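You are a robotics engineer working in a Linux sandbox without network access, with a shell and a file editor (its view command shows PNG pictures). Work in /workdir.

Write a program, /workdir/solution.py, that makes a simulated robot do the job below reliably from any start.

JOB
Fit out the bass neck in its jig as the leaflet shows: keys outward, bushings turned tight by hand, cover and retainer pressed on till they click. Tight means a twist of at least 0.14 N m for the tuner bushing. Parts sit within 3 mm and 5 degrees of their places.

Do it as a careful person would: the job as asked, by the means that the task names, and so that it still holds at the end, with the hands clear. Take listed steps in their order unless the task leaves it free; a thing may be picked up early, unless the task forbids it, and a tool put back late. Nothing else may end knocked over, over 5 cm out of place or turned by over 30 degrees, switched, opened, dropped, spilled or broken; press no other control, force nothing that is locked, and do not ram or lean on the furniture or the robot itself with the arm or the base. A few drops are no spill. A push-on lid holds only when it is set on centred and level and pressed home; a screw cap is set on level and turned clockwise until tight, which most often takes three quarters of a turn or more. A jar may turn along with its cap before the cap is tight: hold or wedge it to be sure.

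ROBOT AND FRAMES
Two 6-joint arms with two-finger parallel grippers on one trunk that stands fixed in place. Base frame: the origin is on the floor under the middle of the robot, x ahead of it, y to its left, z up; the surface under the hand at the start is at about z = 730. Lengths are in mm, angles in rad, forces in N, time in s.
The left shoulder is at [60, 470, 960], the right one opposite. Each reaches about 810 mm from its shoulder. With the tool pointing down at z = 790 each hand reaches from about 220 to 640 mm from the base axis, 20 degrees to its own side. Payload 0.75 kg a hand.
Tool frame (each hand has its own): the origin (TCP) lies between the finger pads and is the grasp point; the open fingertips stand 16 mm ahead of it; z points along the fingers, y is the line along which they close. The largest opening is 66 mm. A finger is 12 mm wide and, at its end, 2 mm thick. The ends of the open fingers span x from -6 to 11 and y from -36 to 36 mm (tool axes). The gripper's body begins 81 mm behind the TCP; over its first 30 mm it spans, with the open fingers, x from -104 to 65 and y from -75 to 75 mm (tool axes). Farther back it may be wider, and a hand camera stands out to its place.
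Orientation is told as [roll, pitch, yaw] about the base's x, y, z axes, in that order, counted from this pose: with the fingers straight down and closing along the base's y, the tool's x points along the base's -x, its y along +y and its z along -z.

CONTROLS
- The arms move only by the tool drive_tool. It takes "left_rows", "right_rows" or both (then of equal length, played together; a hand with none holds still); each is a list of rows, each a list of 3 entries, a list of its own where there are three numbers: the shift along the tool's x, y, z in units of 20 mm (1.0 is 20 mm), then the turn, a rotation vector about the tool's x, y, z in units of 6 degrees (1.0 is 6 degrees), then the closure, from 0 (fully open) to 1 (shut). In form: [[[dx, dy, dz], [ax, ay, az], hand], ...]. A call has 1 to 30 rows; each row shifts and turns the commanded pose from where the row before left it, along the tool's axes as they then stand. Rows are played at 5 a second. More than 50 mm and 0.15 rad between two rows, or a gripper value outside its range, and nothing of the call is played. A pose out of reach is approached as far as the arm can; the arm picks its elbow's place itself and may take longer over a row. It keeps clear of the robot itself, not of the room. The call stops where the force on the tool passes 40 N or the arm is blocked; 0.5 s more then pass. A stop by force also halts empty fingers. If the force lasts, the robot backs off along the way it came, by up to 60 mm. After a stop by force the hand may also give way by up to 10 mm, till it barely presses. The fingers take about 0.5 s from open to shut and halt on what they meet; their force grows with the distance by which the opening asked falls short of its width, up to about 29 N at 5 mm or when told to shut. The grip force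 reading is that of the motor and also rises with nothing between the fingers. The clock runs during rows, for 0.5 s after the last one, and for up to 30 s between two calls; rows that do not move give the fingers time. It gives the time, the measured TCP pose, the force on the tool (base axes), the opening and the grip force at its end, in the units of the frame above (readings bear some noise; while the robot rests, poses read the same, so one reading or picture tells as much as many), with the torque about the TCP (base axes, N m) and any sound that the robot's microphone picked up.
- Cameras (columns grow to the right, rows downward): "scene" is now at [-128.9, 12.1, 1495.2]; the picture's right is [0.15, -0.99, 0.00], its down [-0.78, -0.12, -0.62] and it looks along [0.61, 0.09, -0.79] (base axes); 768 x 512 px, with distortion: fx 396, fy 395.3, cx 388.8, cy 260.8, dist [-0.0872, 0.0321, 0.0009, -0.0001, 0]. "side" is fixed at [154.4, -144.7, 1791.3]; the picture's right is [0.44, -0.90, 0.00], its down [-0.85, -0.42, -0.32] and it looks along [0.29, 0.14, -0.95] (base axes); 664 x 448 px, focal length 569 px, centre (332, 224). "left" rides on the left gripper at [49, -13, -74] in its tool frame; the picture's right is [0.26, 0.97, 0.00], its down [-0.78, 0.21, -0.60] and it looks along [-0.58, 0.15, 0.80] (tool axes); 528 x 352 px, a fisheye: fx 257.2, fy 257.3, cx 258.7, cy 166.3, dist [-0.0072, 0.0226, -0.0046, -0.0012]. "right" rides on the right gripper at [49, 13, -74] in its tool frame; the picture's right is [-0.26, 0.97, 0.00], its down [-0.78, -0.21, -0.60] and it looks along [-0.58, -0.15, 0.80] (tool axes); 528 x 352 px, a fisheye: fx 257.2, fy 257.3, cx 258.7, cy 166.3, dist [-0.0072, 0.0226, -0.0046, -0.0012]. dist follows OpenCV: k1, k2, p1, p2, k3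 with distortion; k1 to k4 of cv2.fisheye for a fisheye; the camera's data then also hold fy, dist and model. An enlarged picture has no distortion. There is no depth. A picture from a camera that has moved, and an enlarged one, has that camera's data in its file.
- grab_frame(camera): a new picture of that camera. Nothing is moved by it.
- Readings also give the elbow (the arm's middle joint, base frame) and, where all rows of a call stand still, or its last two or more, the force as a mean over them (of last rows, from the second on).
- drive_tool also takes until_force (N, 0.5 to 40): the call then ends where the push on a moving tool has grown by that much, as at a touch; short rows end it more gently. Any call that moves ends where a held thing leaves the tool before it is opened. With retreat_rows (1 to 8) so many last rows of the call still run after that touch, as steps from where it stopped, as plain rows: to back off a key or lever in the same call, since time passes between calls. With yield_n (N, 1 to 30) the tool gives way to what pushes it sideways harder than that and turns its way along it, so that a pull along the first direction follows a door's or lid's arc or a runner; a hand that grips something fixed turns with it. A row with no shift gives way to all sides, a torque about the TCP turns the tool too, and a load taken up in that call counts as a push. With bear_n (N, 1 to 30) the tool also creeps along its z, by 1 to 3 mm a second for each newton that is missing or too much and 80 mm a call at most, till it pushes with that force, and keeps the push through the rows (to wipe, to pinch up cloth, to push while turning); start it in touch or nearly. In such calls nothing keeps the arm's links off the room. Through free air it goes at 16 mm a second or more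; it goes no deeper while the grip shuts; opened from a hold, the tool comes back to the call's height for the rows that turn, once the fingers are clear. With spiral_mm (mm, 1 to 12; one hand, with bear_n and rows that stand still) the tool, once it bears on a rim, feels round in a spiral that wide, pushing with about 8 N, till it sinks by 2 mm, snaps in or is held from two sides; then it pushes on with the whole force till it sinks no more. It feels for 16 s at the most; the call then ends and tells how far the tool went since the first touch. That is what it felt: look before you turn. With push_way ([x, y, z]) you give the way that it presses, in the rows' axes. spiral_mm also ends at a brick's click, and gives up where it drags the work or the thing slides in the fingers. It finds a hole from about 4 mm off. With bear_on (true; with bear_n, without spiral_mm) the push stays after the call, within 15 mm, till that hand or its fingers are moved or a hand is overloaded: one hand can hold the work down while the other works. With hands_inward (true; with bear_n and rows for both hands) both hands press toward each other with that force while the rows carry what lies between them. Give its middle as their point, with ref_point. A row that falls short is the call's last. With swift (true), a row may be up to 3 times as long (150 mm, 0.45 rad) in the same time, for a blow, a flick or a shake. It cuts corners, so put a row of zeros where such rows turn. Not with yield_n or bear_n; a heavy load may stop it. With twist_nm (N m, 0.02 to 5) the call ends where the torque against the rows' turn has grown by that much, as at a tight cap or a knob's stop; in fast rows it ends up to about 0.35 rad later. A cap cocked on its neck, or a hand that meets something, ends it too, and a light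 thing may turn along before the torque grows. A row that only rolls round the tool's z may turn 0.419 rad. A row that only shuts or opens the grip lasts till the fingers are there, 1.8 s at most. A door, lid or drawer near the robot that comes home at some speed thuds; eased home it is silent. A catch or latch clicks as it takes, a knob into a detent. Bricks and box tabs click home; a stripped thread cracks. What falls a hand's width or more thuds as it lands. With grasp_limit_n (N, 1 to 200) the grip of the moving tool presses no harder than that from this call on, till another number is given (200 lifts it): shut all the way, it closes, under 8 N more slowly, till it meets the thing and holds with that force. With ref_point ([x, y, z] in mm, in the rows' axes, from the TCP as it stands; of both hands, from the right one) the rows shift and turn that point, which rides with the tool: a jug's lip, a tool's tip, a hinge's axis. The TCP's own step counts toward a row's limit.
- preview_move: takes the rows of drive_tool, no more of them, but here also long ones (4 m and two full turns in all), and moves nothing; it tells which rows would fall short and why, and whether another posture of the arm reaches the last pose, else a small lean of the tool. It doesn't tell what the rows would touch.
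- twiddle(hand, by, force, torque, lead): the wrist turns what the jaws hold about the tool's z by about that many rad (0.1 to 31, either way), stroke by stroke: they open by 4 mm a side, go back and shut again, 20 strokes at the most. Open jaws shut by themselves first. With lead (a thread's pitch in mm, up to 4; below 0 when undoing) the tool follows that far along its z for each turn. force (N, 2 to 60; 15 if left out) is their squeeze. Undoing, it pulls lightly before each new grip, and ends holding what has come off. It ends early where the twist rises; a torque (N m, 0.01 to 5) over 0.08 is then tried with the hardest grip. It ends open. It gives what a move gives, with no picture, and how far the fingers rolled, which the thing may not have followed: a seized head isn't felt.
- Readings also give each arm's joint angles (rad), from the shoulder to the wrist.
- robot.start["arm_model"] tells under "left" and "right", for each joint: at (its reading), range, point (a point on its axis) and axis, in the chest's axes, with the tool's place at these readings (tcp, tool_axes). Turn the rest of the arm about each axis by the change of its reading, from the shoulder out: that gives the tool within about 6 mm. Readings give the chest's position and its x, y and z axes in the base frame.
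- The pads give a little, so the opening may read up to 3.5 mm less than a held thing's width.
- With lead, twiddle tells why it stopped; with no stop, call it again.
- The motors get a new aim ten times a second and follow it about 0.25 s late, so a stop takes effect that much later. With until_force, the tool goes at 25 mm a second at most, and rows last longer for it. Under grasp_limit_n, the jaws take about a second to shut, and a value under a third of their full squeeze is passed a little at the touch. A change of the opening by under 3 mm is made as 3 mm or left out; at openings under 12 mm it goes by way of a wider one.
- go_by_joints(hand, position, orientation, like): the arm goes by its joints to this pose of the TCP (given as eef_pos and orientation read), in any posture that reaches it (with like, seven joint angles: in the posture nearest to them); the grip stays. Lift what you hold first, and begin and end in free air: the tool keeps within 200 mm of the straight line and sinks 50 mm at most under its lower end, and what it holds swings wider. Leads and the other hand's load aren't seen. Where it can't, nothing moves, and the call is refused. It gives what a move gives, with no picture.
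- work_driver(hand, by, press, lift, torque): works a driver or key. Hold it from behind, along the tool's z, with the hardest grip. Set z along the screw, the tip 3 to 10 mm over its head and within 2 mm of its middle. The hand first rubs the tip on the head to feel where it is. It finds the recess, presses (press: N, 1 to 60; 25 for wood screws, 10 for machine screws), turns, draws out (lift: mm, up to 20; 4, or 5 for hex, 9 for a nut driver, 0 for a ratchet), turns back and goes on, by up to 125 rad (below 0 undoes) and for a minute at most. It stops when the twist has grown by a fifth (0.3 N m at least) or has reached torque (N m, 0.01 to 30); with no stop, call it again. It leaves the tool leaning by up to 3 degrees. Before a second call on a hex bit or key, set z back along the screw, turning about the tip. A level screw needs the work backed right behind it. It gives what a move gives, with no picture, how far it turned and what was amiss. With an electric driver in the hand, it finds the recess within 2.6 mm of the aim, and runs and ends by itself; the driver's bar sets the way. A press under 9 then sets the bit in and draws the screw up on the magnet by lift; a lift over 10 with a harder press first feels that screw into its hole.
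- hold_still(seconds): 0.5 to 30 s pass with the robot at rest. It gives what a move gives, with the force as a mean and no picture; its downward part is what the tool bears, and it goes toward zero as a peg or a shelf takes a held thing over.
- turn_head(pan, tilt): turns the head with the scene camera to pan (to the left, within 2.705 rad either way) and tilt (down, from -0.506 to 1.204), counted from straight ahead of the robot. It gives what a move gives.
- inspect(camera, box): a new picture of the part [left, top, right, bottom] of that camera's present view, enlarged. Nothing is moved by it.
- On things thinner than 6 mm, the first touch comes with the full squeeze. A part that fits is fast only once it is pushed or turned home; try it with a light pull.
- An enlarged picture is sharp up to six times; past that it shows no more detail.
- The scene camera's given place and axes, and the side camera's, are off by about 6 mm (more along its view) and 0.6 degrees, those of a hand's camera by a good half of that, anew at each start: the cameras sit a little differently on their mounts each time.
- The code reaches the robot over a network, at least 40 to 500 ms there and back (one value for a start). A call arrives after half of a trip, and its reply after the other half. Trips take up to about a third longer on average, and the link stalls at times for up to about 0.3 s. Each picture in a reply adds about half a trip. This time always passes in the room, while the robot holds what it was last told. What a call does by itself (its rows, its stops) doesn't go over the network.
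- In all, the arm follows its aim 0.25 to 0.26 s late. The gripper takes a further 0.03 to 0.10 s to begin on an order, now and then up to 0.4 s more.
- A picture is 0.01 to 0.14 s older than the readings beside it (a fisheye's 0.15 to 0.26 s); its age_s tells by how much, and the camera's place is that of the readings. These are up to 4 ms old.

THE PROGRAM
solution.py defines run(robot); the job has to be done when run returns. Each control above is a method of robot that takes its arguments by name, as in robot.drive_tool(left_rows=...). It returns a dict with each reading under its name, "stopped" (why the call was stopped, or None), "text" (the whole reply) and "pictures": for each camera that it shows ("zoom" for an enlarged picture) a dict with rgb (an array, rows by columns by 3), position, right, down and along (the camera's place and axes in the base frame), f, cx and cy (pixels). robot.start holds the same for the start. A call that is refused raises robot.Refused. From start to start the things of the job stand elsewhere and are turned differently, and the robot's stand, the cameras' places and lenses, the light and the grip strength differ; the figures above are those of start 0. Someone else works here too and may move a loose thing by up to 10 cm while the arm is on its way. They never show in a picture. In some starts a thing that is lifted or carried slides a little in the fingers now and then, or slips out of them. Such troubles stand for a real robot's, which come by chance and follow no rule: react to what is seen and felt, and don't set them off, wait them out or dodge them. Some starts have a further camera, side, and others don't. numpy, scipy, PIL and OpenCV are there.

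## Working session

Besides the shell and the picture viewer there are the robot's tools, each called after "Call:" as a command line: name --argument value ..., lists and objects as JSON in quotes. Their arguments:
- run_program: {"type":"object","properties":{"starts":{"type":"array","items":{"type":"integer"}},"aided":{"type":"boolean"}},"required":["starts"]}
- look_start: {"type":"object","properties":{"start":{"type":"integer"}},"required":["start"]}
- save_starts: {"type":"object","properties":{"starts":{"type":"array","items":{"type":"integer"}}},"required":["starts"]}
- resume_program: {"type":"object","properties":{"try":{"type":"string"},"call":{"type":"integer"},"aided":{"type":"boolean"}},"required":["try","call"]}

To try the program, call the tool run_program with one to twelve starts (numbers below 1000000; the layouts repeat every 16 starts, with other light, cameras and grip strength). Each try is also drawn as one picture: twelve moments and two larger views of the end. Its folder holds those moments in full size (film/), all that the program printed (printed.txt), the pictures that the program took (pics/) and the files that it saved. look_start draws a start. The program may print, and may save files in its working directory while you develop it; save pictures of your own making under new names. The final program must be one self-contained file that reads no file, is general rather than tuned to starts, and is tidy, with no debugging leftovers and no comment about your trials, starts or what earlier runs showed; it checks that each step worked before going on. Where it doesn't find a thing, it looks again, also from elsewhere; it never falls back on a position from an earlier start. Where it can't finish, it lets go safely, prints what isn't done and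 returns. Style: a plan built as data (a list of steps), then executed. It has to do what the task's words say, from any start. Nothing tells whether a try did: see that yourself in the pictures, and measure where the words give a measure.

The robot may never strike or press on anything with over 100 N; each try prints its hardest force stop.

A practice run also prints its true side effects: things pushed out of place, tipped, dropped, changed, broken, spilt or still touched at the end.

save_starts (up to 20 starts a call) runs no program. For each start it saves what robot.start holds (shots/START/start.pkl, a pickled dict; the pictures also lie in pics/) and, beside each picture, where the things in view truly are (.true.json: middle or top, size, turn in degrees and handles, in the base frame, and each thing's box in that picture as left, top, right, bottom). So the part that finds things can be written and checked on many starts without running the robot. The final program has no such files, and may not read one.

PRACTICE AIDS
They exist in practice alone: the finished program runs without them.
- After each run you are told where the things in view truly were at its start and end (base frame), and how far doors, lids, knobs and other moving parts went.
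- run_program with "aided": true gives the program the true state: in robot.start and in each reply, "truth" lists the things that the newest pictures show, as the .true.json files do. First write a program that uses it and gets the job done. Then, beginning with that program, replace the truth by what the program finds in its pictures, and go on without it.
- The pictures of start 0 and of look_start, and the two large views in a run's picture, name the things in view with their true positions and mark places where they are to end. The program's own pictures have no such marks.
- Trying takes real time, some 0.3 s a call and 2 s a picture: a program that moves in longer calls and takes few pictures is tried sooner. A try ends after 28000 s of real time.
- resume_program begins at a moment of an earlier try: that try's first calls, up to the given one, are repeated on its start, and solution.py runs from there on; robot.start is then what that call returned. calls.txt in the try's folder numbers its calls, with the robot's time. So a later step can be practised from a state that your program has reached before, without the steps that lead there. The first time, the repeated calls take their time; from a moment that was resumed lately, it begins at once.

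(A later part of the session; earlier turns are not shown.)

```bash
cd /workdir; cat src/g_arm.py src/h_cell.py
```

```text
# ---------------------------------------------------------------------- arms

STIFFNESS = np.array([205.0, 205.0, 205.0, 150.0, 150.0, 150.0]) * 1000
OPENING, REACH = 66.0, 597.0
LOCAL_DOUBT = spread(0.25, 0.25, 0.08, 0.08)


class Trouble(Exception):
    """A step did not go as planned."""


def droop(hand, q):
    """How far the aim has to lead each joint to hold it, and how much more to move it."""
    T, axes, origins = chain(hand, q)
    weight = np.zeros(6)
    for mass, centre, n in ((0.8, origins[1:3].mean(0), 2), (0.9, origins[2:4].mean(0), 3),
                            (0.9, apply(T, (-8, 0, -115)), 6)):
        weight[:n] += (np.cross(centre - origins[:n], (0, 0, -9.81e-3 * mass)) * axes[:n]).sum(1)
    sag = np.array([0, -3, 0, 0, 0, 0]) - np.array([0, 2.65, 1.5, 6, 6, 0]) * weight
    friction = np.array([2.2, 10 + 1.2 * abs(weight[1]), 4.5, 2.5, 2.5, 2.5])
    return sag / 1000, friction / 1000


class Arm:
    """One arm. Poses are true ones in the kit's frame; aim is the robot's commanded pose."""

    def __init__(self, robot, hand, belief):
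        self.robot, self.hand, self.belief = robot, hand, belief
        self.aim = tool_reading(robot.start, hand)
        self.q = joints_for(hand, self.aim)[0]
        self.trim = np.zeros(6)
        self.load = np.zeros(6)
        self.closure = self.phase = 0.0
        self.held = None
        self.parked = self.synced = False
        belief.set((hand, "joints"), np.zeros(6), np.diag([0.018, 0.008, 0.008, 0.055, 0.05, 0.05]) ** 2)
        belief.set((hand, "mount"), mount(hand), spread(3.5, 3.5, 0.45, 0.45))
        belief.set((hand, "local"), np.zeros(6), LOCAL_DOUBT)
        self.read(robot.start)

    def read(self, reply):
        before, self.reply = self.q, reply
        self.q = joints_for(self.hand, tool_reading(reply, self.hand))[0]
        self.width = reply[self.hand + "_gripper_width"]
        self.force = np.array(reply.get(self.hand + "_mean force", reply[self.hand + "_ft_force"]))
        self.moment = np.array(reply[self.hand + "_moment"])
        kept = np.exp(-length(self.q - before) / 0.8)
        self.trim *= kept
        self.belief.values[self.hand, "local"] *= kept
        self.belief.fade((self.hand, "local"), kept, (1 - kept ** 2) * LOCAL_DOUBT)

    def stand(self, base):
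        """Take a rough pose of the robot's base, to be refined by the hand's camera."""
        A = carry(apply(base, shoulder(self.hand)), base[:3, 3])
        self.belief.set((self.hand, "base"), base, A @ spread(7, 3, 0.15, 0.5) @ A.T)

    @property
    def base(self):
        return self.belief[self.hand, "base"]

    def place_of(self, q):
        T = self.base @ chain(self.hand, q + self.belief[self.hand, "joints"])[0]
        return nudged(T, self.belief[self.hand, "local"])

    @property
    def tool(self):
        return self.place_of(self.q)

    def joints(self, T):
        """The joint readings at which the tool is truly at T."""
        q, stretch = joints_for(self.hand, inv(self.base) @ nudged(T, -self.belief[self.hand, "local"]))
        if stretch > REACH + 8:
            raise Trouble("a place is out of reach")
        return q - self.belief[self.hand, "joints"]

    def strain(self, T):
        """How awkward these tool poses are for the arm: 0 for easy, inf for out of reach."""
        q, stretch = joints_for(self.hand, inv(self.base) @ T)
        q = q - self.belief[self.hand, "joints"]
        slack = np.minimum(np.minimum(q - JOINT_LOW, JOINT_HIGH - q).min(-1), q[..., 4] - 0.15)
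        cost = (np.maximum(0, stretch - 560) / 40) ** 2 + (np.maximum(0, 0.5 - slack) / 0.4) ** 2 + 0.05 * q[..., 3] ** 2
        return np.where((stretch < REACH - 2) & (slack > 0.15), cost + 0.01 * q[..., 5] ** 2, np.inf)

    def slopes(self, point):
        """How the tool's twist about a point depends on the entries of the belief."""
        base, hand = self.base, self.hand
        by_joints = jacobian(hand, self.q + self.belief[hand, "joints"], apply(inv(base), point))
        return {(hand, "base"): carry(base[:3, 3], point), (hand, "joints"): both(base[:3, :3]) @ by_joints,
                (hand, "local"): carry(self.tool[:3, 3], point)}

    def lead(self, q, way, wrench=0.0):
        """The aim that takes the joints to q from the given sides, exerting a wrench at the tool."""
        sag, friction = droop(self.hand, q)
        J = both(self.base[:3, :3]) @ jacobian(self.hand, q, chain(self.hand, q)[0][:3, 3])
        return chain(self.hand, q + sag + way * friction + self.trim + J.T @ (self.load + wrench) / STIFFNESS)[0]

    def rows_to(self, aims):
        rows = []
        for aim in aims:
            step = inv(self.aim) @ aim
            shift, turn = step[:3, 3], rotvec(step[:3, :3])
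            n = int(max(length(shift) / 49, length(turn) / 0.148)) + 1
            rows += [[(rot(-turn * k / n) @ shift / n / 20).tolist(), (turn / n / (6 * DEG)).tolist(), self.closure]
                     for k in range(n)]
            self.aim = aim
        return rows

    def play(self, aims, **options):
        """Play the rows through these aims; True if a stop that was asked for ended them."""
        rows = self.rows_to(aims)
        for k in range(0, len(rows), 30):
            self.read(self.robot.drive_tool(**{self.hand + "_rows": rows[k:k + 30]}, **options))
            if self.reply["stopped"]:
                self.aim, self.synced = tool_reading(self.reply, self.hand), False
                if "asked" not in self.reply["stopped"]:
                    raise Trouble(f"the {self.hand} arm {self.reply['stopped']}")
                return True
        return False

    def follow(self, path, wrench=0.0, width=None, **options):
        """Go through these joint angles, one a row, and ease the joints; first set the fingers to a width."""
        ways = np.clip(np.diff([self.q, *path], axis=0) / 0.001, -1, 1)
        aims = [self.lead(q, way, wrench) for q, way in zip(path, ways)]
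        if width is not None:
            self.closure = float(np.clip(1 - width / OPENING, 0, 1))
            aims.insert(0, self.aim)
        return self.play(aims + [aims[-1], self.lead(path[-1], 0.0, wrench)], **options)

    def line(self, T, step, start=None):
        """The joint angles along a straight move, with so many millimetres to a row."""
        start = self.tool if start is None else start
        twist = gap(start, T)
        n = int(max(length(twist[:3]) / step, length(twist[3:]) / min(0.12, step / 150))) + 1
        return [self.joints(nudged(start, k / n * twist)) for k in range(1, n + 1)]

    def raised(self, T, height):
        """The joint angles for T lifted by a height, drawn in where the arm is too short for that."""
        T = shifted(T, height * Z)
        out = apply(T, -HAND * Z) - apply(self.base, shoulder(self.hand))
        return self.joints(shifted(T, -unit(out) * max(0.0, length(out) - REACH) * (height > 0)))

    def paced(self, corners, step):
        """Joint angles, one a row, along a way through these, with a gentle start and end."""
        dense = np.vstack([np.linspace(a, b, 8, endpoint=False) for a, b in zip(corners, corners[1:])] + [corners[-1]])
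        poses = [chain(self.hand, q)[0] for q in dense]
        rows = np.cumsum([0] + [max(length(twist[:3]) / step, length(twist[3:]) / min(0.135, step / 200)) + 1e-6
                                for twist in map(gap, poses, poses[1:])])
        counts = np.arange(1, int(rows[-1]) + 4)
        marks = np.cumsum(np.minimum(2.6, np.minimum(counts, counts[::-1])))
        return np.array([np.interp(marks / marks[-1] * rows[-1], rows, angles) for angles in dense.T]).T

    def move(self, T, step=15.0, **options):
        """Go straight to T, aiming a little past it in height because the joints stop short."""
        past = np.clip((T[2, 3] - self.tool[2, 3]) / 8, -1.0, 1.0)
        self.follow(self.line(shifted(T, past * Z), step), **options)

    def settle(self, T, tolerance=0.7, tries=5, point=(0, 0, 0)):
        """Get a point of the tool to its place at T, by short runs from above that unstick the joints."""
        q = self.joints(T)
        inward = unit((apply(self.base, shoulder(self.hand)) - T[:3, 3]) * (1, 1, 0))
        back = self.joints(shifted(T, 5 * inward + 4 * np.cross(Z, inward) + 8 * Z))
        for n in range(tries + 1):
            miss = apply(T, point) - apply(self.tool, point)
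            if n == tries or (length(miss * (1, 1, 0.5)) < tolerance and length(gap(self.tool, T)[3:]) < 0.02):
                return length(miss[:2])
            self.follow([back + (q - back) * share for share in (0, 0.35, 0.7, 1)])
            self.trim += np.clip(q - self.q, -0.01, 0.01) / (n + 1.7)

    def stir(self, T, radius, wrench):
        """Spiral out from T and back in the level plane while exerting a wrench."""
        self.phase += 2.4
        shares = (0.4, 0.6, 0.8, 1, 1, 1, 0.8, 0.6, 0.4, 0.2, 0)
        self.follow([self.joints(shifted(T, radius * share * rz(self.phase + 1.3 * k) @ X))
                     for k, share in enumerate(shares)], wrench)

    def wiggle(self, T, radius, wrench):
        """Go to and fro across T in the level plane, on ever new lines, while exerting a wrench."""
        self.phase += 0.7
        tips = [radius * rz(self.phase + 2.75 * k) @ X for k in range(7)] + [np.zeros(3)]
        self.follow([self.joints(shifted(T, tip)) for tip in np.repeat(tips, 2, 0)], wrench)

    def grip(self, width, force=200):
        """Open or close the fingers where the arm stands."""
        self.closure = float(np.clip(1 - width / OPENING, 0, 1))
        self.play([self.aim] * (3 if width else 5), grasp_limit_n=force)

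    def jump(self, T):
        """Go by the joints to T, which also makes the commanded pose known exactly."""
        aim = self.lead(self.joints(T), 0.0)
        angles = Rotation.from_matrix(aim[:3, :3] @ DOWN).as_euler("xyz")
        self.read(self.robot.go_by_joints(hand=self.hand, position=aim[:3, 3].tolist(), orientation=angles.tolist()))
        self.aim, self.synced = aim, True
# ------------------------------------------------------------ the workplace

PARKING = {"left": tool_at((300, 600, 950), 0.3), "right": tool_at((300, -640, 950), -0.3)}


def fingers_at(width):
    """Each finger's shape with its pose in the tool's frame."""
    return [(SHAPES["finger"], at(0, width / 2, 0)), (SHAPES["thumb"], at(0, -width / 2, 0))]


def hand_at(width):
    return fingers_at(width) + [(SHAPES["palm"], np.eye(4))]


def room_between(one, T, two, U, cap):
    """About how far apart two shapes are at these poses, if less than cap."""
    if length(apply(T, one.middle) - apply(U, two.middle)) > one.radius + two.radius + cap:
        return cap
    relative = inv(U) @ T
    cap = two.clearance(apply(relative, one.corners), cap).min()
    return one.clearance(apply(inv(relative), two.corners), cap).min()


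class Thing:
    """Something whose pose the belief holds: in the kit's frame, or in that of the hand that has it."""

    def __init__(self, kind, belief, T, cov):
        self.kind, self.shape, self.belief = kind, SHAPES[kind], belief
        self.fitted = False
        self.put(T, cov)

    def put(self, T, cov, holder=None):
        self.holder = holder
        self.belief.set(self, T, cov)

    @property
    def T(self):
        return self.holder.tool @ self.belief[self] if self.holder else self.belief[self]

    @property
    def centre(self):
        return apply(self.T, self.shape.middle)


class Cell:
    """The robot with what it knows of the kit."""

    def __init__(self, robot):
        self.robot, self.belief = robot, Belief()
        self.arms = {hand: Arm(robot, hand, self.belief) for hand in SIDE}
        self.kit = Thing("kit", self.belief, np.eye(4), spread(0.03, 0.03, 0.01, 0.01))
        self.things = [self.kit]

    def room(self, tool, width, own=None, carried=False, cap=25.0):
        """How near a hand comes to anything but its own part, which it may be carrying."""
        movers = hand_at(width) + ([(own.shape, self.belief[own])] if carried else [])
        for thing in self.things:
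            if thing is not own:
                T = thing.T
                for shape, place in movers:
                    cap = room_between(shape, tool @ place, thing.shape, T, cap)
        return cap

    def travel(self, arm, T, step=45.0):
        """Take a hand to T by the lowest way that is clear, after the other has made room."""
        for other in self.arms.values():
            if other is not arm and not other.parked:
                self.park(other)
        self.cross(arm, T, step)
        arm.parked = False

    def park(self, arm):
        self.cross(arm, arm.base @ PARKING[arm.hand], 45.0)
        arm.jump(arm.base @ PARKING[arm.hand])
        arm.parked = True

    def cross(self, arm, T, step=45.0):
        def room(tool):
            return self.room(tool, arm.width, arm.held, bool(arm.held))

        ends = [arm.tool, T]
        least = [room(end) - 1.0 for end in ends]
        rises = [next((h for h in range(0, 60, 8) if room(shifted(end, h * Z)) > 14), 60) for end in ends]
        near = length(gap(*ends) * (1, 1, 0, 100, 100, 100)) < 8
        best = (-np.inf, None)
        for level in (-50, 70, 100, 140, 200, 280, 360):
            tops = [arm.raised(end, max(rise * (not near), level - end[2, 3])) for end, rise in zip(ends, rises)]
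            corners = [arm.q, *tops, arm.joints(T)]
            spare = np.inf
            for tool in map(arm.place_of, arm.paced(corners, 20.0)):
                need = min([20.0] + [start + 0.15 * length(tool[:3, 3] - end[:3, 3]) for start, end in zip(least, ends)])
                spare = min(spare, room(tool) - need)
            best = max(best, (spare, corners), key=lambda way: way[0])
            if spare >= 0:
                break
        arm.follow(arm.paced(best[1], step))
        if not arm.synced:
            arm.jump(T)

    def vantage(self, arm, target, distance=60.0, lowest=0.0):
        """A clear pose from which a hand's camera looks down on a point."""
        out = target - apply(arm.base, shoulder(arm.hand))
        poses = np.array([tool_at(target, np.arctan2(out[1], out[0]) + swing * DEG, tilt * DEG) @ at(20, 0, -far)
                          for swing in range(-90, 91, 30) for tilt in range(-20, 51, 10) for far in (distance, distance + 40)])
        eyes = (poses @ mount(arm.hand))[:, :3, 3] - target
        costs = arm.strain(poses) + 6 * (1 - unit(eyes)[:, 2]) + np.linalg.norm(eyes, axis=1) / 40
        for k in np.argsort(costs)[:np.isfinite(costs).sum()]:
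            if self.room(shifted(poses[k], -lowest * Z), OPENING) > 18:
                return poses[k]
        return None

    def hand_view(self, arm, target=None, size=220):
        """A picture from a hand's camera, enlarged round a target if one is given."""
        if target is None:
            reply = self.robot.grab_frame(camera=arm.hand)
        else:
            whole = View(self.robot.start["pictures"][arm.hand])
            whole.T = arm.tool @ self.belief[arm.hand, "mount"]
            middle = np.clip(whole.project(target), size / 2, whole.size - size / 2)
            box = np.r_[middle - size / 2, middle + size / 2].round().astype(int)
            reply = self.robot.inspect(camera=arm.hand, box=box.tolist())
        return self.placed(View(next(iter(reply["pictures"].values()))), arm)

    def placed(self, view, arm):
        nominal = chain(arm.hand, arm.q)[0] @ mount(arm.hand)
        view.arm, view.turn = arm, pose(nominal[:3, :3].T @ view.T[:3, :3])
        self.aim_view(view)
        return view

    def aim_view(self, view):
        """Give a hand's picture its best known pose and blank out the fingers."""
        arm = view.arm
        view.T = arm.tool @ self.belief[arm.hand, "mount"] @ view.turn
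        view.blind[:] = 0
        for shape, place in fingers_at(arm.width):
            for _, _, corners in shape.solids:
                view.blank(apply(arm.tool @ place, corners))

    def seen_slopes(self, view, thing):
        """How the place at which a view shows a thing depends on the entries of the belief."""
        arm, point = view.arm, thing.T[:3, 3]
        slopes = {thing: both(thing.holder.tool[:3, :3]) if thing.holder else np.eye(6),
                  (arm.hand, "mount"): -carry(view.eye, point) @ both(arm.tool[:3, :3])}
        for mover, sign in ((arm, -1), (thing.holder, 1)):
            for key, slope in (mover.slopes(point) if mover else {}).items():
                slopes[key] = slopes.get(key, 0) + sign * slope
        return slopes

    def measure(self, view, thing, least=0.4, slide=None):
        """Look for a thing where it is expected, or as far off as it may have slid, and learn from it."""
        slopes, prior = self.seen_slopes(view, thing), thing.T
        cov = self.belief.doubt(slopes) + spread(0.03, 0.03, 0.01, 0.01)
        others = [(other.shape, other.T) for other in self.things if other is not thing]
        fit = match(view, thing.shape, prior, cov, others)
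        if slide is not None and fit.score < 0.85:
            wider = cov + slopes[thing] @ slide @ slopes[thing].T
            other = match(view, thing.shape, prior, wider, others)
            if other.score > max(least, fit.score + 0.07):
                fit, cov = other, wider
                self.belief.fade(thing, 1.0, slide)
        fit.found = fit.score > least and fit.span > 120
        if fit.found:
            ray, error = np.r_[fit.T[:3, 3] - view.eye, 0, 0, 0], 0.15 / thing.shape.radius
            trust = np.linalg.inv(np.eye(6) + fit.information @ (np.outer(ray, ray) + np.diag([0, 0, 0, 9, 9, 1])) * error ** 2)
            drive = (fit.information + np.linalg.inv(3 * cov)) @ gap(prior, fit.T)
            self.belief.learn(slopes, trust @ fit.information, trust @ drive)
            self.aim_view(view)
        return fit

    def look(self, arm, target, part=None, slide=None, size=220):
        """Take a picture toward a point and get the bearings from it; True if it shows the part."""
        view = self.hand_view(arm, target, size)
        for thing in self.things:
            near = thing.kind == "tuner" and thing.fitted and length((thing.T[:3, 3] - target)[:2]) < 20
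            if (near or thing.kind in ("kit", "neck")) and thing is not part:
                self.measure(view, thing, 0.55)
        return part is not None and self.measure(view, part, slide=slide).found

    def measure_fingers(self, arm):
        """Learn from the open fingers how the camera sits on the hand."""
        shape = Shape(1.5)
        for finger, place in fingers_at(arm.width):
            for _, _, corners in finger.solids[:1]:
                shape.loft(*np.split(apply(place, corners), 2), (0, 1, 1))
        shape.done()
        view = self.hand_view(arm, apply(arm.tool, (2, 0, 0)), 264)
        view.T, view.blind[:] = self.belief[arm.hand, "mount"] @ view.turn, 0
        slopes = {(arm.hand, "mount"): -carry(view.eye, np.zeros(3))}
        cov = self.belief.doubt(slopes)
        fit = max((refine(view, shape, at(*shift), np.eye(4), cov, blurs=(8.0, 4.0, 2.0, 1.0))
                   for shift in itertools.product((-3.5, 0, 3.5), repeat=3)), key=lambda fit: fit.score)
        self.belief.learn(slopes, fit.information, (fit.information + np.linalg.inv(cov)) @ gap(np.eye(4), fit.T))
        return fit
```

```bash
cd /workdir; cat src/i_plan.py src/j_survey.py
```

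```text
# ------------------------------------------------------------------ regrasping

TIP = np.array([3.7, 0.0, 16.0])
TURNS = np.arange(24) * 15 * DEG


def across(turns):
    return [np.array([np.cos(a), np.sin(a), 0.0]) for a in turns]


class Pinch:
    """Two faces to hold a part by: their middle, the line across them, and how far the tips pass."""

    def __init__(self, point, axis, width, depth, cost=0.0, corner=False):
        self.point, self.axis, self.width = np.array(point, float), axis, width
        self.depth, self.cost, self.corner = depth, cost, corner

    def turned(self, S):
        return Pinch(apply(S, self.point), apply(S, self.axis), self.width, self.depth, self.cost, self.corner)

    def tools(self):
        """The tool poses, in the part's frame, that make this pinch."""
        first = unit(np.cross(self.axis, np.cross(self.axis, Z if abs(self.axis[2]) < 0.9 else X)))
        for angle in np.arange(72) * 5 * DEG:
            z = rot(angle * self.axis) @ first
            R = np.c_[np.cross(self.axis, z), self.axis, z]
            if self.corner:
                down = R.T @ Z * np.sign(z[2])
                contact = TIP + 4.6 * X * np.clip(down[0] / 0.2, -1, 1) - self.depth * down
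            else:
                contact = TIP - self.depth * Z
            yield pose(R, self.point - R @ contact)


def resting(shape, up):
    """The pose of a shape that rests on the plane z = 0 with this direction of its own upward."""
    up = unit(np.array(up, float))
    R = rot(unit(np.cross(up, Z) + 1e-9 * X) * angle_between(up, Z))
    return pose(R, -(R @ shape.middle) * (1, 1, 0) - Z * (shape.corners @ up).min())


class Kind:
    """How parts of one kind rest and can be held. They look the same after 1/folds of a turn,
    and may be let fall by drop."""

    def __init__(self, name, ups, pinches, folds=1, drop=0.0):
        self.shape, self.pinches, self.folds, self.drop = SHAPES[name], pinches, folds, drop
        self.rests = [at(0, 0, 0, turn) @ resting(self.shape, up) for up in ups
                      for turn in (TURNS[:len(TURNS) // folds] if abs(up[2]) == 1 else TURNS)]

    def grips(self):
        """All tool poses round the part at which only the pads touch it, with their pinches."""
        grips = [(G, pinch) for pinch in self.pinches for G in pinch.tools()
                 if all(room_between(shape, G @ place, self.shape, np.eye(4), 1.0) > 0
                        for shape, place in hand_at(pinch.width + 1.5 + 30 * abs(pinch.axis[2])))]
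        turns = [at(0, 0, 0, 2 * np.pi * k / self.folds) for k in range(self.folds)]
        return (np.array([S @ G for S in turns for G, _ in grips]),
                [pinch.turned(S) for S in turns for _, pinch in grips])


KINDS = {
    "neck": Kind("neck", [], [Pinch((0, NECK_BALANCE, 17), side * ry(roll * DEG) @ X, 50.8, 8, abs(roll) / 5)
                              for side in (1, -1) for roll in (0, 4, 8, -4, -8)]),
    "tuner": Kind("tuner", [Z], [Pinch((0, 0, 33), axis, 9.2, 8) for axis in across(TURNS)]),
    "washer": Kind("washer", [Z], [Pinch((0, 0, 1), Y, 21.5, 3.5, 0, True), Pinch((0, 0, 1), Y, 21.5, 0.8, 0.5, True)], 24, 3.5),
    "bushing": Kind("bushing", [Z, -Z], [Pinch((0, 0, 13.6), Y, 18.9, 2.0, 0, True)], 6),
    "nut": Kind("nut", [Z, -Z, Y, -Y], [Pinch((0, 0, 7), Y, 5, 1.5, 0, True), Pinch((0, 0, 5.5), X, 45.3, 3, 0.3)], 2),
    "cover": Kind("cover", [Z, -Z], [Pinch((0, 0, 10.7), axis, 31.4, 2.5, 0, True) for axis in (Y, -Y)]),
    "retainer": Kind("retainer", [Z, -Z], [Pinch((0, 0, 14.2), Y, 16, 3.5)], 24),
}
PALM_CORNERS = np.vstack([np.c_[corners, np.ones(8)] for _, _, corners in SHAPES["palm"].solids])


def tip_corners(width):
    return np.array([[x, y, TIP[2]] for x in (-1.5, 8.9) for y in (-width / 2, width / 2)])


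class Carry:
    """One hand takes a part by a grip and sets it down at a pose."""

    def __init__(self, arm, grip, pinch, goal, final):
        self.arm, self.grip, self.pinch, self.goal, self.final = arm, grip, pinch, goal, final


class Planner:
    """Finds the cheapest chain of carries that brings a part to one of its goals."""

    def __init__(self, cell, part):
        self.cell, self.part, self.kind = cell, part, KINDS[part.kind]
        self.grips, self.pinches = self.kind.grips
        self.arms = list(cell.arms.values())
        self.extra = np.array([pinch.cost for pinch in self.pinches])
        self.tips = np.array([apply(G, tip_corners(pinch.width)) for G, pinch in zip(self.grips, self.pinches)])

    def heights(self, points, floor):
        """How far points are above a level floor, or with none given, from whatever stands there."""
        if floor is not None:
            return points[..., 2] - floor
        flat = points.reshape(-1, 3)
        return np.min([thing.shape.clearance(apply(inv(thing.T), flat), 0.0) for thing in self.cell.things
                       if thing is not self.part and length(thing.centre - flat[0]) < thing.shape.radius + 70],
                      0).reshape(points.shape[:2])

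    def costs(self, T, floor=None):
        """For each hand and grip, how awkward it is to take the part at T, and to leave it there."""
        slant = np.arccos(np.clip(-self.grips[:, :3, 2] @ T[2, :3], -1, 1))
        low = (T[2] @ self.grips @ PALM_CORNERS.T).min(1)
        upright = np.flatnonzero((slant < 62 * DEG) & (low > TABLE_Z))
        costs = np.full((2, 2, len(self.grips)), np.inf, np.float32)
        if len(upright):
            tools, tips = T @ self.grips[upright], apply(T, self.tips[upright])
            plain = [1 + (slant[upright] / (40 * DEG)) ** 2 + arm.strain(tools) + self.extra[upright] for arm in self.arms]
            for table, rise in zip(costs, (0.0, self.kind.drop)):
                table[:, upright] = np.where(self.heights(tips + rise * Z, floor).min(1) > -0.3, plain, np.inf)
        return costs.reshape(2, -1)

    def crowding(self, T, index, drop):
        """The cost of what stands near a grip on the part at T."""
        index %= len(self.grips)
        tool, width = T @ self.grips[index], self.pinches[index].width
        if min(self.cell.room(shifted(tool, drop * Z), opening, self.part, cap=1.0) for opening in (width, width + 6)) < -0.4:
            return np.inf
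        room = self.cell.room(shifted(tool, 8 * Z), width + 10, self.part, cap=7.0)
        return np.inf if room < 1 else (1 - room / 7) ** 2 * 2

    def spots(self):
        """Level places with room for the part where it may be set down on its way."""
        found = []
        for x, z in ((JIG_X, POCKET_Z), (66.0, 0.0), (0.0, 0.0)):
            for y in np.arange(-300.0, 101.0, 40.0):
                points = np.vstack([ring(circle(r, x, y, 16), z + h) for r in (1.0, 12.0, 24.0) for h in (8.0, 25.0)])
                around_it = min(thing.shape.clearance(apply(inv(thing.T), points), 8.0).min()
                                for thing in self.cell.things if thing is not self.part)
                if around_it > 6 and (z == 0 or y > -140):
                    found.append(at(x, y, z))
        return found

    def plan(self, goals, barred=()):
        """The first carry of the best chain."""
        part, count = self.part, len(self.grips)
        places = [part.T, *goals]
        table = [self.costs(T) for T in places]
        for index in barred:
            table[0][0, index] = np.inf
        chain = self.search(places, np.array(table), len(goals), 1)
        if chain is None:
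            for spot, rest in itertools.product(self.spots(), self.kind.rests):
                places.append(spot @ rest)
                table.append(self.costs(places[-1], spot[2, 3]))
            chain = self.search(places, np.array(table), len(goals), 5)
        if chain is None:
            raise Trouble(f"no way is seen to carry the {part.kind}")
        (_, taken), (place, left) = chain[:2]
        grip = self.grips[taken % count]
        carry = Carry(self.arms[taken // count], grip, self.pinches[taken % count],
                      places[place] @ self.grips[left % count] @ inv(grip), place <= len(goals))
        carry.index, carry.count = taken, len(chain) // 2
        return carry

    def search(self, places, table, goals, most):
        """The (place, grip) pairs of the cheapest chain of carries; what stands around is checked as needed."""
        take, leave = table.transpose(1, 0, 2)
        alike, checked = np.arange(take.shape[1]).reshape(2, self.kind.folds, -1), set()
        for _ in range(400):
            to_go = [np.where((np.arange(len(places)) - 1) % len(places) < goals, 0, np.inf)]
            held = []
            while not (held and np.isfinite(to_go[-1][0])):
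                ends = np.flatnonzero(np.isfinite(to_go[-1]))
                if len(held) == most or not len(ends):
                    return None
                best = (leave[ends] + to_go[-1][ends, None]).min(0)[alike].min(1, keepdims=True)
                held.append(np.broadcast_to(best, alike.shape).ravel())
                useful = np.flatnonzero(np.isfinite(held[-1]))
                to_go.append((take[:, useful] + held[-1][useful]).min(1, initial=np.inf))
            chain, place = [], 0
            for holding, rest in zip(held[::-1], to_go[-2::-1]):
                grip = np.argmin(take[place] + holding)
                hand, _, k = np.unravel_index(grip, alike.shape)
                same = alike[hand, :, k]
                end, fold = divmod(np.argmin(leave[:, same] + rest[:, None]), len(same))
                chain += [(place, grip), (end, same[fold])]
                place = end
            fresh = {(k % 2, *pair) for k, pair in enumerate(chain)} - checked
            if not fresh:
                return chain
            for leaving, place, grip in fresh:
                (take, leave)[leaving][place, grip] += self.crowding(places[place], grip, self.kind.drop * leaving)
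            checked |= fresh
        return None
# ------------------------------------------------------------- finding things

RESTS = {
    "neck": [Z],
    "tuner": [Z, (0.11, 0.92, -0.37), (-0.21, -0.95, -0.22), (-0.2, -0.98, 0), (0.14, 0.99, 0), (0.99, 0, -0.11),
              (-0.61, 0, -0.79)],
    "washer": [Z],
    "bushing": [Z, -Z, (0.866, 0.5, 0), (0.82, 0.47, 0.32)],
    "nut": [Z, -Z, Y, -Y],
    "cover": [Z, -Z, (0.92, 0.14, 0.36), (-0.92, 0.14, 0.36), (0.8, 0, 0.6), (-0.8, 0, 0.6), (0, 0.81, 0.58), (0, -0.81, 0.58)],
    "retainer": [Z, -Z, X, (0.87, 0, 0.49)],
}
FOLDS = {"kit": 1, "neck": 1, "tuner": 1, "washer": 24, "bushing": 6, "nut": 2, "cover": 1, "retainer": 24}


class Chart:
    """The edges of a view by their direction, laid out on a level grid round a point."""

    def __init__(self, view, centre, half, pixel, margin):
        self.view, self.centre, self.pixel = view, np.array(centre, float), pixel
        self.half, self.margin = (np.array(half) / pixel).astype(int), int(margin / pixel)
        dx, dy = (cv2.Sobel(view.image, -1, *order) / 8 for order in ((1, 0), (0, 1)))
        xx, yy, xy = (dx * dx).sum(2), (dy * dy).sum(2), (dx * dy).sum(2)
        contrast = ((xx + yy) / 2 + np.hypot((xx - yy) / 2, xy)) / (2.5 + 0.05 * view.image.mean(2)) ** 2
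        strength, angle = view.gate * contrast / (1 + contrast), np.arctan2(2 * xy, xx - yy)
        xs, ys = (np.arange(-n, n + 1) * pixel for n in self.half + self.margin)
        uv = view.project(self.centre + np.stack(np.meshgrid(xs, ys, 0.0, indexing="ij"), -1)[:, :, 0])
        slack = np.ones((1 + 2 * int(0.6 * pixel * view.f[0] / length(view.eye - self.centre) + 0.5),) * 2)
        maps = np.array([view.sample(uv, cv2.dilate(strength * np.maximum(np.cos(angle - k * np.pi / 4), 0) ** 2, slack))
                         for k in range(8)])
        self.maps = (maps - 0.6 * maps.mean(0)) * view.within(uv)

    def scores(self, shape, T):
        """How well the edges fit a shape at T, for each shift on the grid; both main directions have to fit."""
        trace, eye = Trace(self.view, shape, T, most=90), self.view.eye
        rays = apply(T, trace.points) - eye
        cells = (eye + rays * (self.centre[2] - eye[2]) / rays[:, 2:] - self.centre)[:, :2] / self.pixel
        cells = np.clip(cells.round().astype(int) + self.margin, 0, 2 * self.margin)
        doubled = (trace.normals @ (1, 1j)) ** 2
        turns = (np.angle(doubled) * 4 / np.pi).round().astype(int) % 8
        crosswise = ((doubled * np.conj(doubled @ trace.span)).real < 0).astype(int)
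        totals, (rows, columns) = np.zeros((2, *(2 * self.half + 1)), np.float32), 2 * self.half + 1
        for (i, j), k, half, span in zip(cells, turns, crosswise, trace.span):
            cv2.scaleAdd(self.maps[k, i:i + rows, j:j + columns], span, totals[half], totals[half])
        means = totals / (np.bincount(crosswise, trace.span, 2)[:, None, None] + 1e-6).astype(np.float32)
        return 0.7 * means.min(0) + 0.3 * means.max(0)

    def best(self, shape, poses, count, least):
        """The best places for a shape in one of these poses, each with its score."""
        scores = np.array([self.scores(shape, T) for T in poses])
        top = scores.max(0)
        peaks = np.argwhere((top >= cv2.dilate(top, np.ones((13, 13)))) & (top > least))
        return [(top[i, j], shifted(poses[scores[:, i, j].argmax()], np.r_[((i, j) - self.half) * self.pixel, 0]))
                for i, j in sorted(peaks, key=lambda peak: -top[tuple(peak)])[:count]]


def turnings(kind, up, x, y, z):
    """Poses of a shape that rests at a point, turned all round in steps that suit its size."""
    shape = SHAPES[kind]
    period = 2 * np.pi / (FOLDS[kind] if abs(up[2]) == 1 else 1)
    count = int(np.ceil(period / np.clip(4 / shape.radius, 3 * DEG, 20 * DEG)))
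    return [at(x, y, z, period * k / count) @ resting(shape, up) for k in range(count)]


def sift(view, scale, known):
    """Keep only the edges beside grey or black, as the parts are, and that no known thing explains."""
    logs = np.log(view.image + 14)
    tint = logs - logs.mean(2, keepdims=True)
    grey = 1 / (1 + ((tint * tint).sum(2) / 0.15 ** 2) ** 3)
    dark = (tint[..., 0] > tint[..., 1]) / (1 + (view.image.max(2) / 55) ** 8)
    odd = cv2.erode(np.maximum(grey, dark).astype(np.float32), np.ones((int(0.5 * scale + 1),) * 2))
    view.gate = cv2.dilate(odd, np.ones((2 * int(1.2 * scale + 0.5) + 1,) * 2))
    view.blank(LEAFLET)
    for shape, T in known:
        trace = Trace(view, shape, T, [other for other in known if other[1] is not T], 4000)
        along = trace.normals[:, ::-1] * (1, -1) * trace.scale[:, None] * shape.step * 0.6
        cv2.polylines(view.blind, np.stack([trace.uv - along, trace.uv + along], 1).round().astype(np.int32), False, 1, 3)


def grounded(kind, T, eye, known):
    """A part seen at T, moved along the line of sight on to what bears it; with the doubt of that pose."""
    shape = SHAPES[kind]
    middle, foot = apply(T, shape.middle), apply(T, shape.corners)[:, 2].min()
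    levels = [place[2, 3] + top for other, place in known if other is SHAPES["neck"] for top in (BOARD_Z, HEAD_Z)]
    for level in sorted(levels + [PLATE_Z, POCKET_Z, 0.0, TABLE_Z] + [8.0] * (kind == "washer"), reverse=True):
        shift = (eye - middle) * (level - foot) / (eye - middle)[2]
        under = np.r_[(middle + shift)[:2], level - 0.8]
        if any(other.inside(apply(inv(place), [under]))[0] for other, place in known):
            break
    to_edge = np.abs(under[[0, 0, 1, 1]] - MAT).min()
    return shifted(T, shift), about(middle + shift, shifted(T, shift), (1.5, 1.5, 2, 4, 4, 6) if to_edge < 0.7 * shape.radius
                                    else (1.5, 1.5, 0.2, 0.4, 0.4, 6))


def sightings(view, centre, half, kinds, known, rests=RESTS):
    """What a view may show of loose parts round a point, each fitted to the picture."""
    sift(view, view.f[0] / length(view.eye - centre), known)
    chart = Chart(view, centre, half, 1.0, 70)
    if (chart.maps.max(0)[55:-55, 55:-55] > 0.4).sum() < 60:
        return []
    found = []
    for kind in kinds:
        guesses = [guess for up in rests[kind]
                   for guess in chart.best(SHAPES[kind], turnings(kind, up, *centre[:2], centre[2] - 8), 6, 0.22)]
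        for rough, T in sorted(guesses, key=lambda guess: -guess[0])[:12]:
            T, cov = grounded(kind, T, view.eye, known)
            if apply(T, SHAPES[kind].middle)[0] > MAT[0] - 25:
                fit = refine(view, SHAPES[kind], T, T, 3 * cov, known, (3.0, 2.0, 1.0))
                fit.kind, fit.view, fit.cov, fit.rough = kind, view, cov, rough
                fit.worth = (fit.score - 0.25) * fit.span
                found.append(fit)
    return found


def distinct(fits, least):
    """The best of these fits, each with edges of its own."""
    kept = []
    for fit in sorted(fits, key=lambda fit: -fit.worth):
        if fit.worth > least:
            points = apply(fit.T, Trace(fit.view, SHAPES[fit.kind], fit.T, most=60).points)
            taken = [SHAPES[other.kind].hides(apply(inv(other.T), points + (points - fit.view.eye) * 0.2),
                                              apply(inv(other.T), fit.view.eye), 1.5) for other in kept]
            if np.sum(taken, 0).astype(bool).mean() < 0.3:
                kept.append(fit)
    return kept
```

```bash
cd /workdir; cat src/k_hands.py src/l_spanner.py src/m_job.py
```

```text
# ------------------------------------------------------------------- handling

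ON_THE_FLAT = spread(5, 0.1, 0.2, 10)
NECK_WEIGHT = 7.0


class Lost(Trouble):
    """A part is not where it was thought to be."""


def pushing(force):
    return np.array([0, 0, -force, 0, 0, 0.0])


class Hands(Cell):
    """Picking up, setting down and seating."""

    def opening_for(self, part, job):
        tool = shifted(part.T @ job.grip, 4 * Z)
        widths = np.minimum(OPENING, job.pinch.width + np.array([20.0, 15.0, 10.0, 7.0]))
        return max(widths, key=lambda w: min(self.room(tool, w, part), (w - job.pinch.width) / 2, 3.5))

    def pick(self, part, job):
        """Take a part by a grip and lift it; False if it lies otherwise than planned for."""
        arm, expected = job.arm, part.T
        opening = self.opening_for(part, job)
        arm.closure = 1 - opening / OPENING
        over = apply(part.T, part.shape.corners)[:, 2].max() - apply(part.T @ job.grip, tip_corners(0))[:, 2].min() + 3
        self.travel(arm, shifted(part.T @ job.grip, max(over + 4, 24) * Z))
        for attempt in range(4):
            if not self.look(arm, apply(part.T, job.pinch.point), part, ON_THE_FLAT):
                raise Lost(f"a {part.kind} is not where it was seen")
            moved = gap(expected, part.T)
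            if length(moved[:3]) > 6 or length(moved[3:]) > 10 * DEG:
                return False
            arm.settle(shifted(part.T @ job.grip, (10 if opening > job.pinch.width + 18 else max(over, 8)) * Z), 1.0, 3)
            if attempt == 0:
                self.look(arm, apply(part.T, job.pinch.point), part, ON_THE_FLAT)
            tool = part.T @ job.grip
            lands = self.room(shifted(tool, -1.5 * Z), job.pinch.width + 2, part, cap=1.0) < 0
            arm.follow(arm.line(shifted(tool, -Z), 5), pushing(2.5 * lands))
            miss = gap(tool, arm.tool)
            if length(miss[:2]) < 2.0 and abs(miss[2]) < (1.5 if lands else 2.0):
                break
            arm.move(shifted(arm.tool, 14 * Z), 7)
        arm.grip(0)
        if abs(arm.width + 1.0 - job.pinch.width) > 2.5:
            arm.grip(job.pinch.width + 16)
            arm.move(shifted(arm.tool, 30 * Z), 8)
            raise Lost(f"the fingers did not close on the {part.kind}")
        inside = inv(arm.tool) @ part.T
        inside[1, 3] -= apply(inside, job.pinch.point)[1]
        part.put(inside, about(apply(inside, job.pinch.point), inside, (1, 0.3, 0.7, 0.8, 4, 3)), arm)
        arm.held, arm.job, arm.load = part, job, -pushing(NECK_WEIGHT * (part.kind == "neck"))
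        arm.move(shifted(arm.tool, 22 * Z), 6)
        self.check_hold(arm)
        return True

    def check_hold(self, arm, target=None, watcher=None, size=220):
        """See how the part sits in the fingers now."""
        part, inside = arm.held, self.belief[arm.held]
        pivot = apply(inside, arm.job.pinch.point)
        self.belief.fade(part, 1.0, about(pivot, inside, (0.15, 0.03, 0.1, 0.05, 0.5, 0.3)))
        slide = about(pivot, inside, (2.5, 0.3, 2, 1, 10, 6) if part.kind != "neck" else (3, 0.3, 2, 1.5, 3, 1))
        if not self.look(watcher or arm, apply(arm.tool, pivot) if target is None else target, part, slide, size):
            raise Lost(f"the {part.kind} is not in the fingers as it should be")

    def holding_at(self, arm, T, rise=0.0):
        """The tool's pose that has the held part at T, or so much above it."""
        return shifted(T, rise * Z) @ inv(self.belief[arm.held])

    def release(self, arm, T, cov):
        """Open the fingers and lift them off the part, which is then expected at T."""
        part = arm.held
        arm.load = np.zeros(6)
        arm.grip(arm.width + 9)
        part.put(T, cov)
        arm.held = None
        arm.move(shifted(arm.tool, 28 * Z), 9)

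    def free_rise(self, arm, T):
        """How near to T the fingertips let the held part come down."""
        return next((h for h in np.arange(0, 6, 0.5)
                     if self.room(self.holding_at(arm, T, h), arm.width, arm.held, cap=1.0) > 0), 6.0)

    def set_down(self, arm, T):
        """Stand the held part on a level place."""
        part = arm.held
        self.travel(arm, self.holding_at(arm, T, 14))
        self.check_hold(arm)
        arm.move(self.holding_at(arm, T, self.free_rise(arm, T) - 0.7), 4)
        self.release(arm, shifted(T, (part.T[:3, 3] - T[:3, 3]) * (1, 1, 0)), spread(1.2, 0.1, 0.2, 3))
        if not self.look(arm, part.centre, part, ON_THE_FLAT):
            raise Lost(f"the {part.kind} did not stay as it was set down")

    def bring(self, part, goals):
        """Get a part into a hand that can take it to one of the goals, regrasping on the way."""
        for _ in range(9):
            job = Planner(self, part).plan(goals)
            if self.pick(part, job):
                if job.final:
                    return job.arm, job.goal
                self.set_down(job.arm, job.goal)
        raise Trouble(f"the {part.kind} could not be brought to its place")

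    def seat(self, arm, goal, rim, sink, force=4.0, tip=(0, 0, 0)):
        """Put the held part's tip into its hole. It meets the rim so high above the goal, and must sink so far."""
        part = arm.held

        def height():
            return apply(part.T, tip)[2] - apply(goal, tip)[2]

        self.travel(arm, self.holding_at(arm, goal, rim + 12))
        for attempt in range(4):
            self.check_hold(arm, apply(goal, tip) + rim * Z)
            arm.settle(self.holding_at(arm, goal, rim + 3.5), 0.8, 3, apply(self.belief[part], tip))
            self.check_hold(arm, apply(goal, tip) + rim * Z)
            arm.move(self.holding_at(arm, goal, rim - 1), 3)
            for round_ in range(4):
                if height() < rim - sink:
                    return
                arm.stir(self.holding_at(arm, goal, rim - sink - 0.3), 1.6 + 0.5 * round_, pushing(force))
            if height() < rim - sink:
                return
            arm.move(shifted(arm.tool, 12 * Z), 4)
        raise Trouble(f"the {part.kind} does not go in")
# ------------------------------------------------------------------- bushings

HEX_WIDTH, SIXTH = 18.9, np.pi / 3
HEX_TIPS, CLEAR_WIDTH, TIGHT = FACE_Z + WASHER_Z + 2.0, 34.0, 0.25


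class Spanner:
    """A hand that works on the bushing on one post, swinging about the post's axis."""

    def __init__(self, cell, arm, goal):
        self.cell, self.arm, self.post = cell, arm, goal[:2, 3]
        yaws = np.arange(-180, 360, 10) * DEG
        for tilt, steps in [(0, 18), (0, 12), (0, 6)] + [(tilt, 6) for tilt in range(4, 41, 4)]:
            self.tilt = tilt * DEG
            tools = np.array([self.tool(yaw) for yaw in yaws])
            costs = arm.strain(tools)
            for k in np.flatnonzero(np.isfinite(costs)):
                if cell.room(shifted(tools[k], 25 * Z), CLEAR_WIDTH, cap=4.0) < 3:
                    costs[k] = np.inf
            sums = np.lib.stride_tricks.sliding_window_view(costs, steps + 1).sum(1)
            if np.isfinite(sums.min()):
                self.end, self.start = yaws[np.argmin(sums)], yaws[np.argmin(sums) + steps]
                return
        raise Trouble("a post is out of reach")

    def tool(self, yaw, height=HEX_TIPS, lead=None):
        """The fingertips are at this height beside the post; upright, they turn by the wrist alone."""
        lead = (6.0 if self.tilt else 0.0) if lead is None else lead
        return tool_at((*self.post, height), yaw, self.tilt) @ at(-lead, 0, -TIP[2])

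    def path(self, first, last, step=0.14):
        return [self.arm.joints(self.tool(yaw)) for yaw in np.linspace(first, last, int(abs(last - first) / step) + 2)[1:]]

    def come_over(self, T, width):
        self.arm.closure = 1 - width / OPENING
        self.cell.travel(self.arm, shifted(T, 28 * Z))

    def jiggle(self, yaw):
        """Shake the washer under a loose bushing, so that the bushing's tube can drop through it."""
        arm, middle = self.arm, (self.start + self.end) / 2
        T = self.tool(middle + wrap(yaw - middle, SIXTH), FACE_Z + 2.9 * np.sin(self.tilt), 6.0 if self.tilt else 3.7)
        self.come_over(T, CLEAR_WIDTH)
        arm.follow(arm.line(T, 6), pushing(1))
        arm.grip(0)
        if abs(arm.width - 20.5) < 1.2:
            arm.wiggle(shifted(T, 3 * Z), 1.8, 0.0)
        arm.grip(CLEAR_WIDTH)
        arm.move(shifted(T, 32 * Z), 9)

    def twist(self):
        """The torque that the wrist feels against a clockwise turn."""
        return -self.arm.moment @ tool_reading(self.arm.reply, self.arm.hand)[:3, 2]

    def tighten(self, yaw):
        """Run the bushing down stroke by stroke, and go on in small steps once it resists."""
        arm, turned, snug = self.arm, 0.0, False
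        yaw = self.start - (self.start - yaw) % SIXTH
        self.come_over(self.tool(yaw), CLEAR_WIDTH)
        arm.settle(self.tool(yaw), 1.0, 4)
        trim = arm.trim.copy()
        for _ in range(50):
            first, twists = yaw, []
            if not snug:
                snug = arm.follow(self.path(yaw, self.end), pushing(2.5 * (turned < np.pi)), 0, twist_nm=0.13)
                yaw = self.end + wrap(yaw_of(arm.tool @ pose(DOWN)) - self.end) if snug else self.end
            while snug and yaw > self.end + DEG:
                arm.trim, yaw = trim.copy(), max(yaw - 4 * DEG, self.end)
                arm.follow([arm.joints(self.tool(yaw))], width=0)
                twists.append(self.twist())
                if len(twists) > 1 and min(twists[-2:]) > TIGHT and abs(arm.width + 1 - HEX_WIDTH) < 1.2:
                    arm.grip(CLEAR_WIDTH)
                    return arm.move(shifted(arm.tool, 30 * Z), 9)
            snug = snug and (len(twists) < 8 or max(twists[-4:]) > 0.13)
            turned += (first - yaw) * (abs(arm.width + 1 - HEX_WIDTH) < 1.2)
            if turned > 7 * 2 * np.pi:
                break
            arm.trim, back = trim.copy(), self.path(yaw, self.start)
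            arm.follow(back, width=CLEAR_WIDTH)
            trim += 0.4 * np.clip(back[-1] - arm.q, -0.008, 0.008)
            yaw, miss = self.start, gap(self.tool(self.start), arm.tool)
            arm.trim = trim.copy()
            if length(miss[:2]) > 2.5 or not -1.4 < miss[2] < 1.8:
                arm.settle(self.tool(yaw), 1.0, 4)
                trim = arm.trim.copy()
        arm.grip(CLEAR_WIDTH)
        arm.move(shifted(arm.tool, 30 * Z), 9)
        raise Trouble("a bushing does not get tight")
# -------------------------------------------------------------------- the job

POCKETS = [at(JIG_X + x, y, POCKET_Z, 0 if x > 0 else np.pi) for x, y in HOLES]
NECK_HOME = at(JIG_X, 0, NECK_Z)


class Fitter(Hands):
    """The steps of the leaflet."""

    def parts(self, kind, fitted=False):
        return [thing for thing in self.things if thing.kind == kind and thing.fitted == fitted]

    def sits(self, arm, part, goal, shift, tilt=90):
        """Whether the part is seen to be at its goal."""
        if not self.look(arm, part.centre, part, spread(3, 3, 8, 8)):
            raise Lost(f"the {part.kind} is not seen where it was put")
        miss = gap(goal, part.T)
        return length(miss[:3]) < shift and length(miss[3:5]) < tilt * DEG

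    def fit_tuner(self, part):
        taken = [tuner.T[:3, 3] for tuner in self.parts("tuner", True)]
        arm, goal = self.bring(part, [T for T in POCKETS if all(length(T[:3, 3] - p) > 20 for p in taken)])
        self.seat(arm, goal, PLATE_Z - POCKET_Z, 2.3)
        arm.follow(arm.line(self.holding_at(arm, goal), 2), pushing(3))
        self.release(arm, goal, spread(0.5, 1.5, 3, 1.5))
        return self.sits(arm, part, goal, 1.5, 3.5)

    def fit_neck(self, neck):
        """One hand holds the neck where it balances; the other's camera watches the holes meet the posts."""
        head, rim = np.array([0, -255.0, 0]), POCKET_Z + POST_TOP - NECK_Z
        arm, goal = self.bring(neck, [NECK_HOME])
        watcher = next(other for other in self.arms.values() if other is not arm)
        watcher.closure, watcher.parked = 0.0, False
        self.cross(watcher, self.vantage(watcher, apply(goal, head + 50 * Z), 70, 45))
        self.look(watcher, apply(goal, head), size=300)

        def watch():
            self.check_hold(arm, apply(neck.T, head + HEAD_Z * Z), watcher, 300)
            return apply(neck.T, head) - apply(goal, head)

        arm.move(self.holding_at(arm, pose(goal[:3, :3], neck.T[:3, 3] * (1, 1, 0)), NECK_Z + rim + 16), 8)
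        self.check_hold(arm, size=340)
        arm.follow(arm.paced([arm.q, *arm.line(self.holding_at(arm, goal, rim + 16), 30)], 12))
        watch()
        for attempt in range(5):
            arm.settle(self.holding_at(arm, goal, rim + 7), 1.2, 3, apply(self.belief[neck], head))
            if length(watch()[:2]) < 2.0:
                arm.move(self.holding_at(arm, goal, rim - 13), 3)
                if watch()[2] < rim - 5:
                    break
                arm.move(shifted(arm.tool, 24 * Z), 4)
        else:
            raise Trouble("the neck does not go over the posts")
        arm.move(self.holding_at(arm, goal, 2), 3)
        for attempt in range(6):
            print('==', watch(), six(gap(goal, neck.T)))
            if watch()[2] < 1.2:
                break
            arm.stir(self.holding_at(arm, goal), 1.5 + 0.4 * attempt, pushing(4))
        self.release(arm, goal, about(apply(goal, head), goal, (0.7, 0.7, 2, 0.3, 0.5, 0.1)))
        self.look(watcher, apply(goal, head + HEAD_Z * Z), neck, size=300)
        print('==', apply(neck.T, head) - apply(goal, head), six(gap(goal, neck.T)))

    def posts(self, kind, height, turns):
        """The poses at this height on the posts that have no part of this kind yet."""
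        taken = [part.T[:2, 3] for part in self.parts(kind, True)]
        return [at(*tuner.T[:2, 3], height, turn) for tuner in self.parts("tuner", True) for turn in turns
                if all(length(tuner.T[:2, 3] - p) > 20 for p in taken)]

    def slide_on(self, arm, goal, height):
        """Put the held part over its post and down to so high above the goal, as far as the fingers allow."""
        part = arm.held
        self.seat(arm, goal, POCKET_Z + POST_TOP - goal[2, 3], 3.0, 2.5)
        height = max(height, self.free_rise(arm, goal))
        for attempt in range(5):
            arm.move(self.holding_at(arm, goal, max(height, part.T[2, 3] - goal[2, 3] - 12) - 0.7), 3)
            above = part.T[2, 3] - goal[2, 3]
            if above < height + 2 + 0.5 * attempt:
                return
            if arm.force[2] > 3:
                arm.stir(self.holding_at(arm, goal, above - 2), 1.5, pushing(1))
        raise Trouble(f"the {part.kind} sticks on its post")

    def fit_washer(self, part):
        arm, goal = self.bring(part, self.posts("washer", FACE_Z, [0]))
        self.slide_on(arm, goal, 0.0)
        self.release(arm, goal, spread(1.0, 0.5, 1, 1))
        return self.sits(arm, part, goal, 2.8)

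    def fit_bushing(self, part):
        arm, goal = self.bring(part, self.posts("bushing", FACE_Z + WASHER_Z - TUBE_Z, TURNS[:4]))
        self.slide_on(arm, goal, TUBE_Z + 0.5)
        self.release(arm, shifted(goal, 7.5 * Z), spread(0.4, 3, 1, 10))
        spanner = Spanner(self, arm, goal)
        for _ in range(8):
            if self.height_of(arm, part, goal) < 6.5:
                break
            spanner.jiggle(yaw_of(part.T))
        else:
            raise Trouble("a bushing does not pass its washer")
        spanner.tighten(yaw_of(part.T))
        return self.height_of(arm, part, goal) < 1.8

    def height_of(self, arm, part, goal):
        """How far a bushing is seen to stand above its goal."""
        part.put(pose(rz(yaw_of(part.T)), goal[:3, 3] + 5 * Z), spread(0.4, 4, 1, 15))
        if not self.look(arm, part.centre, part):
            raise Lost("a bushing is not seen on its post")
        return part.T[2, 3] - goal[2, 3]
```

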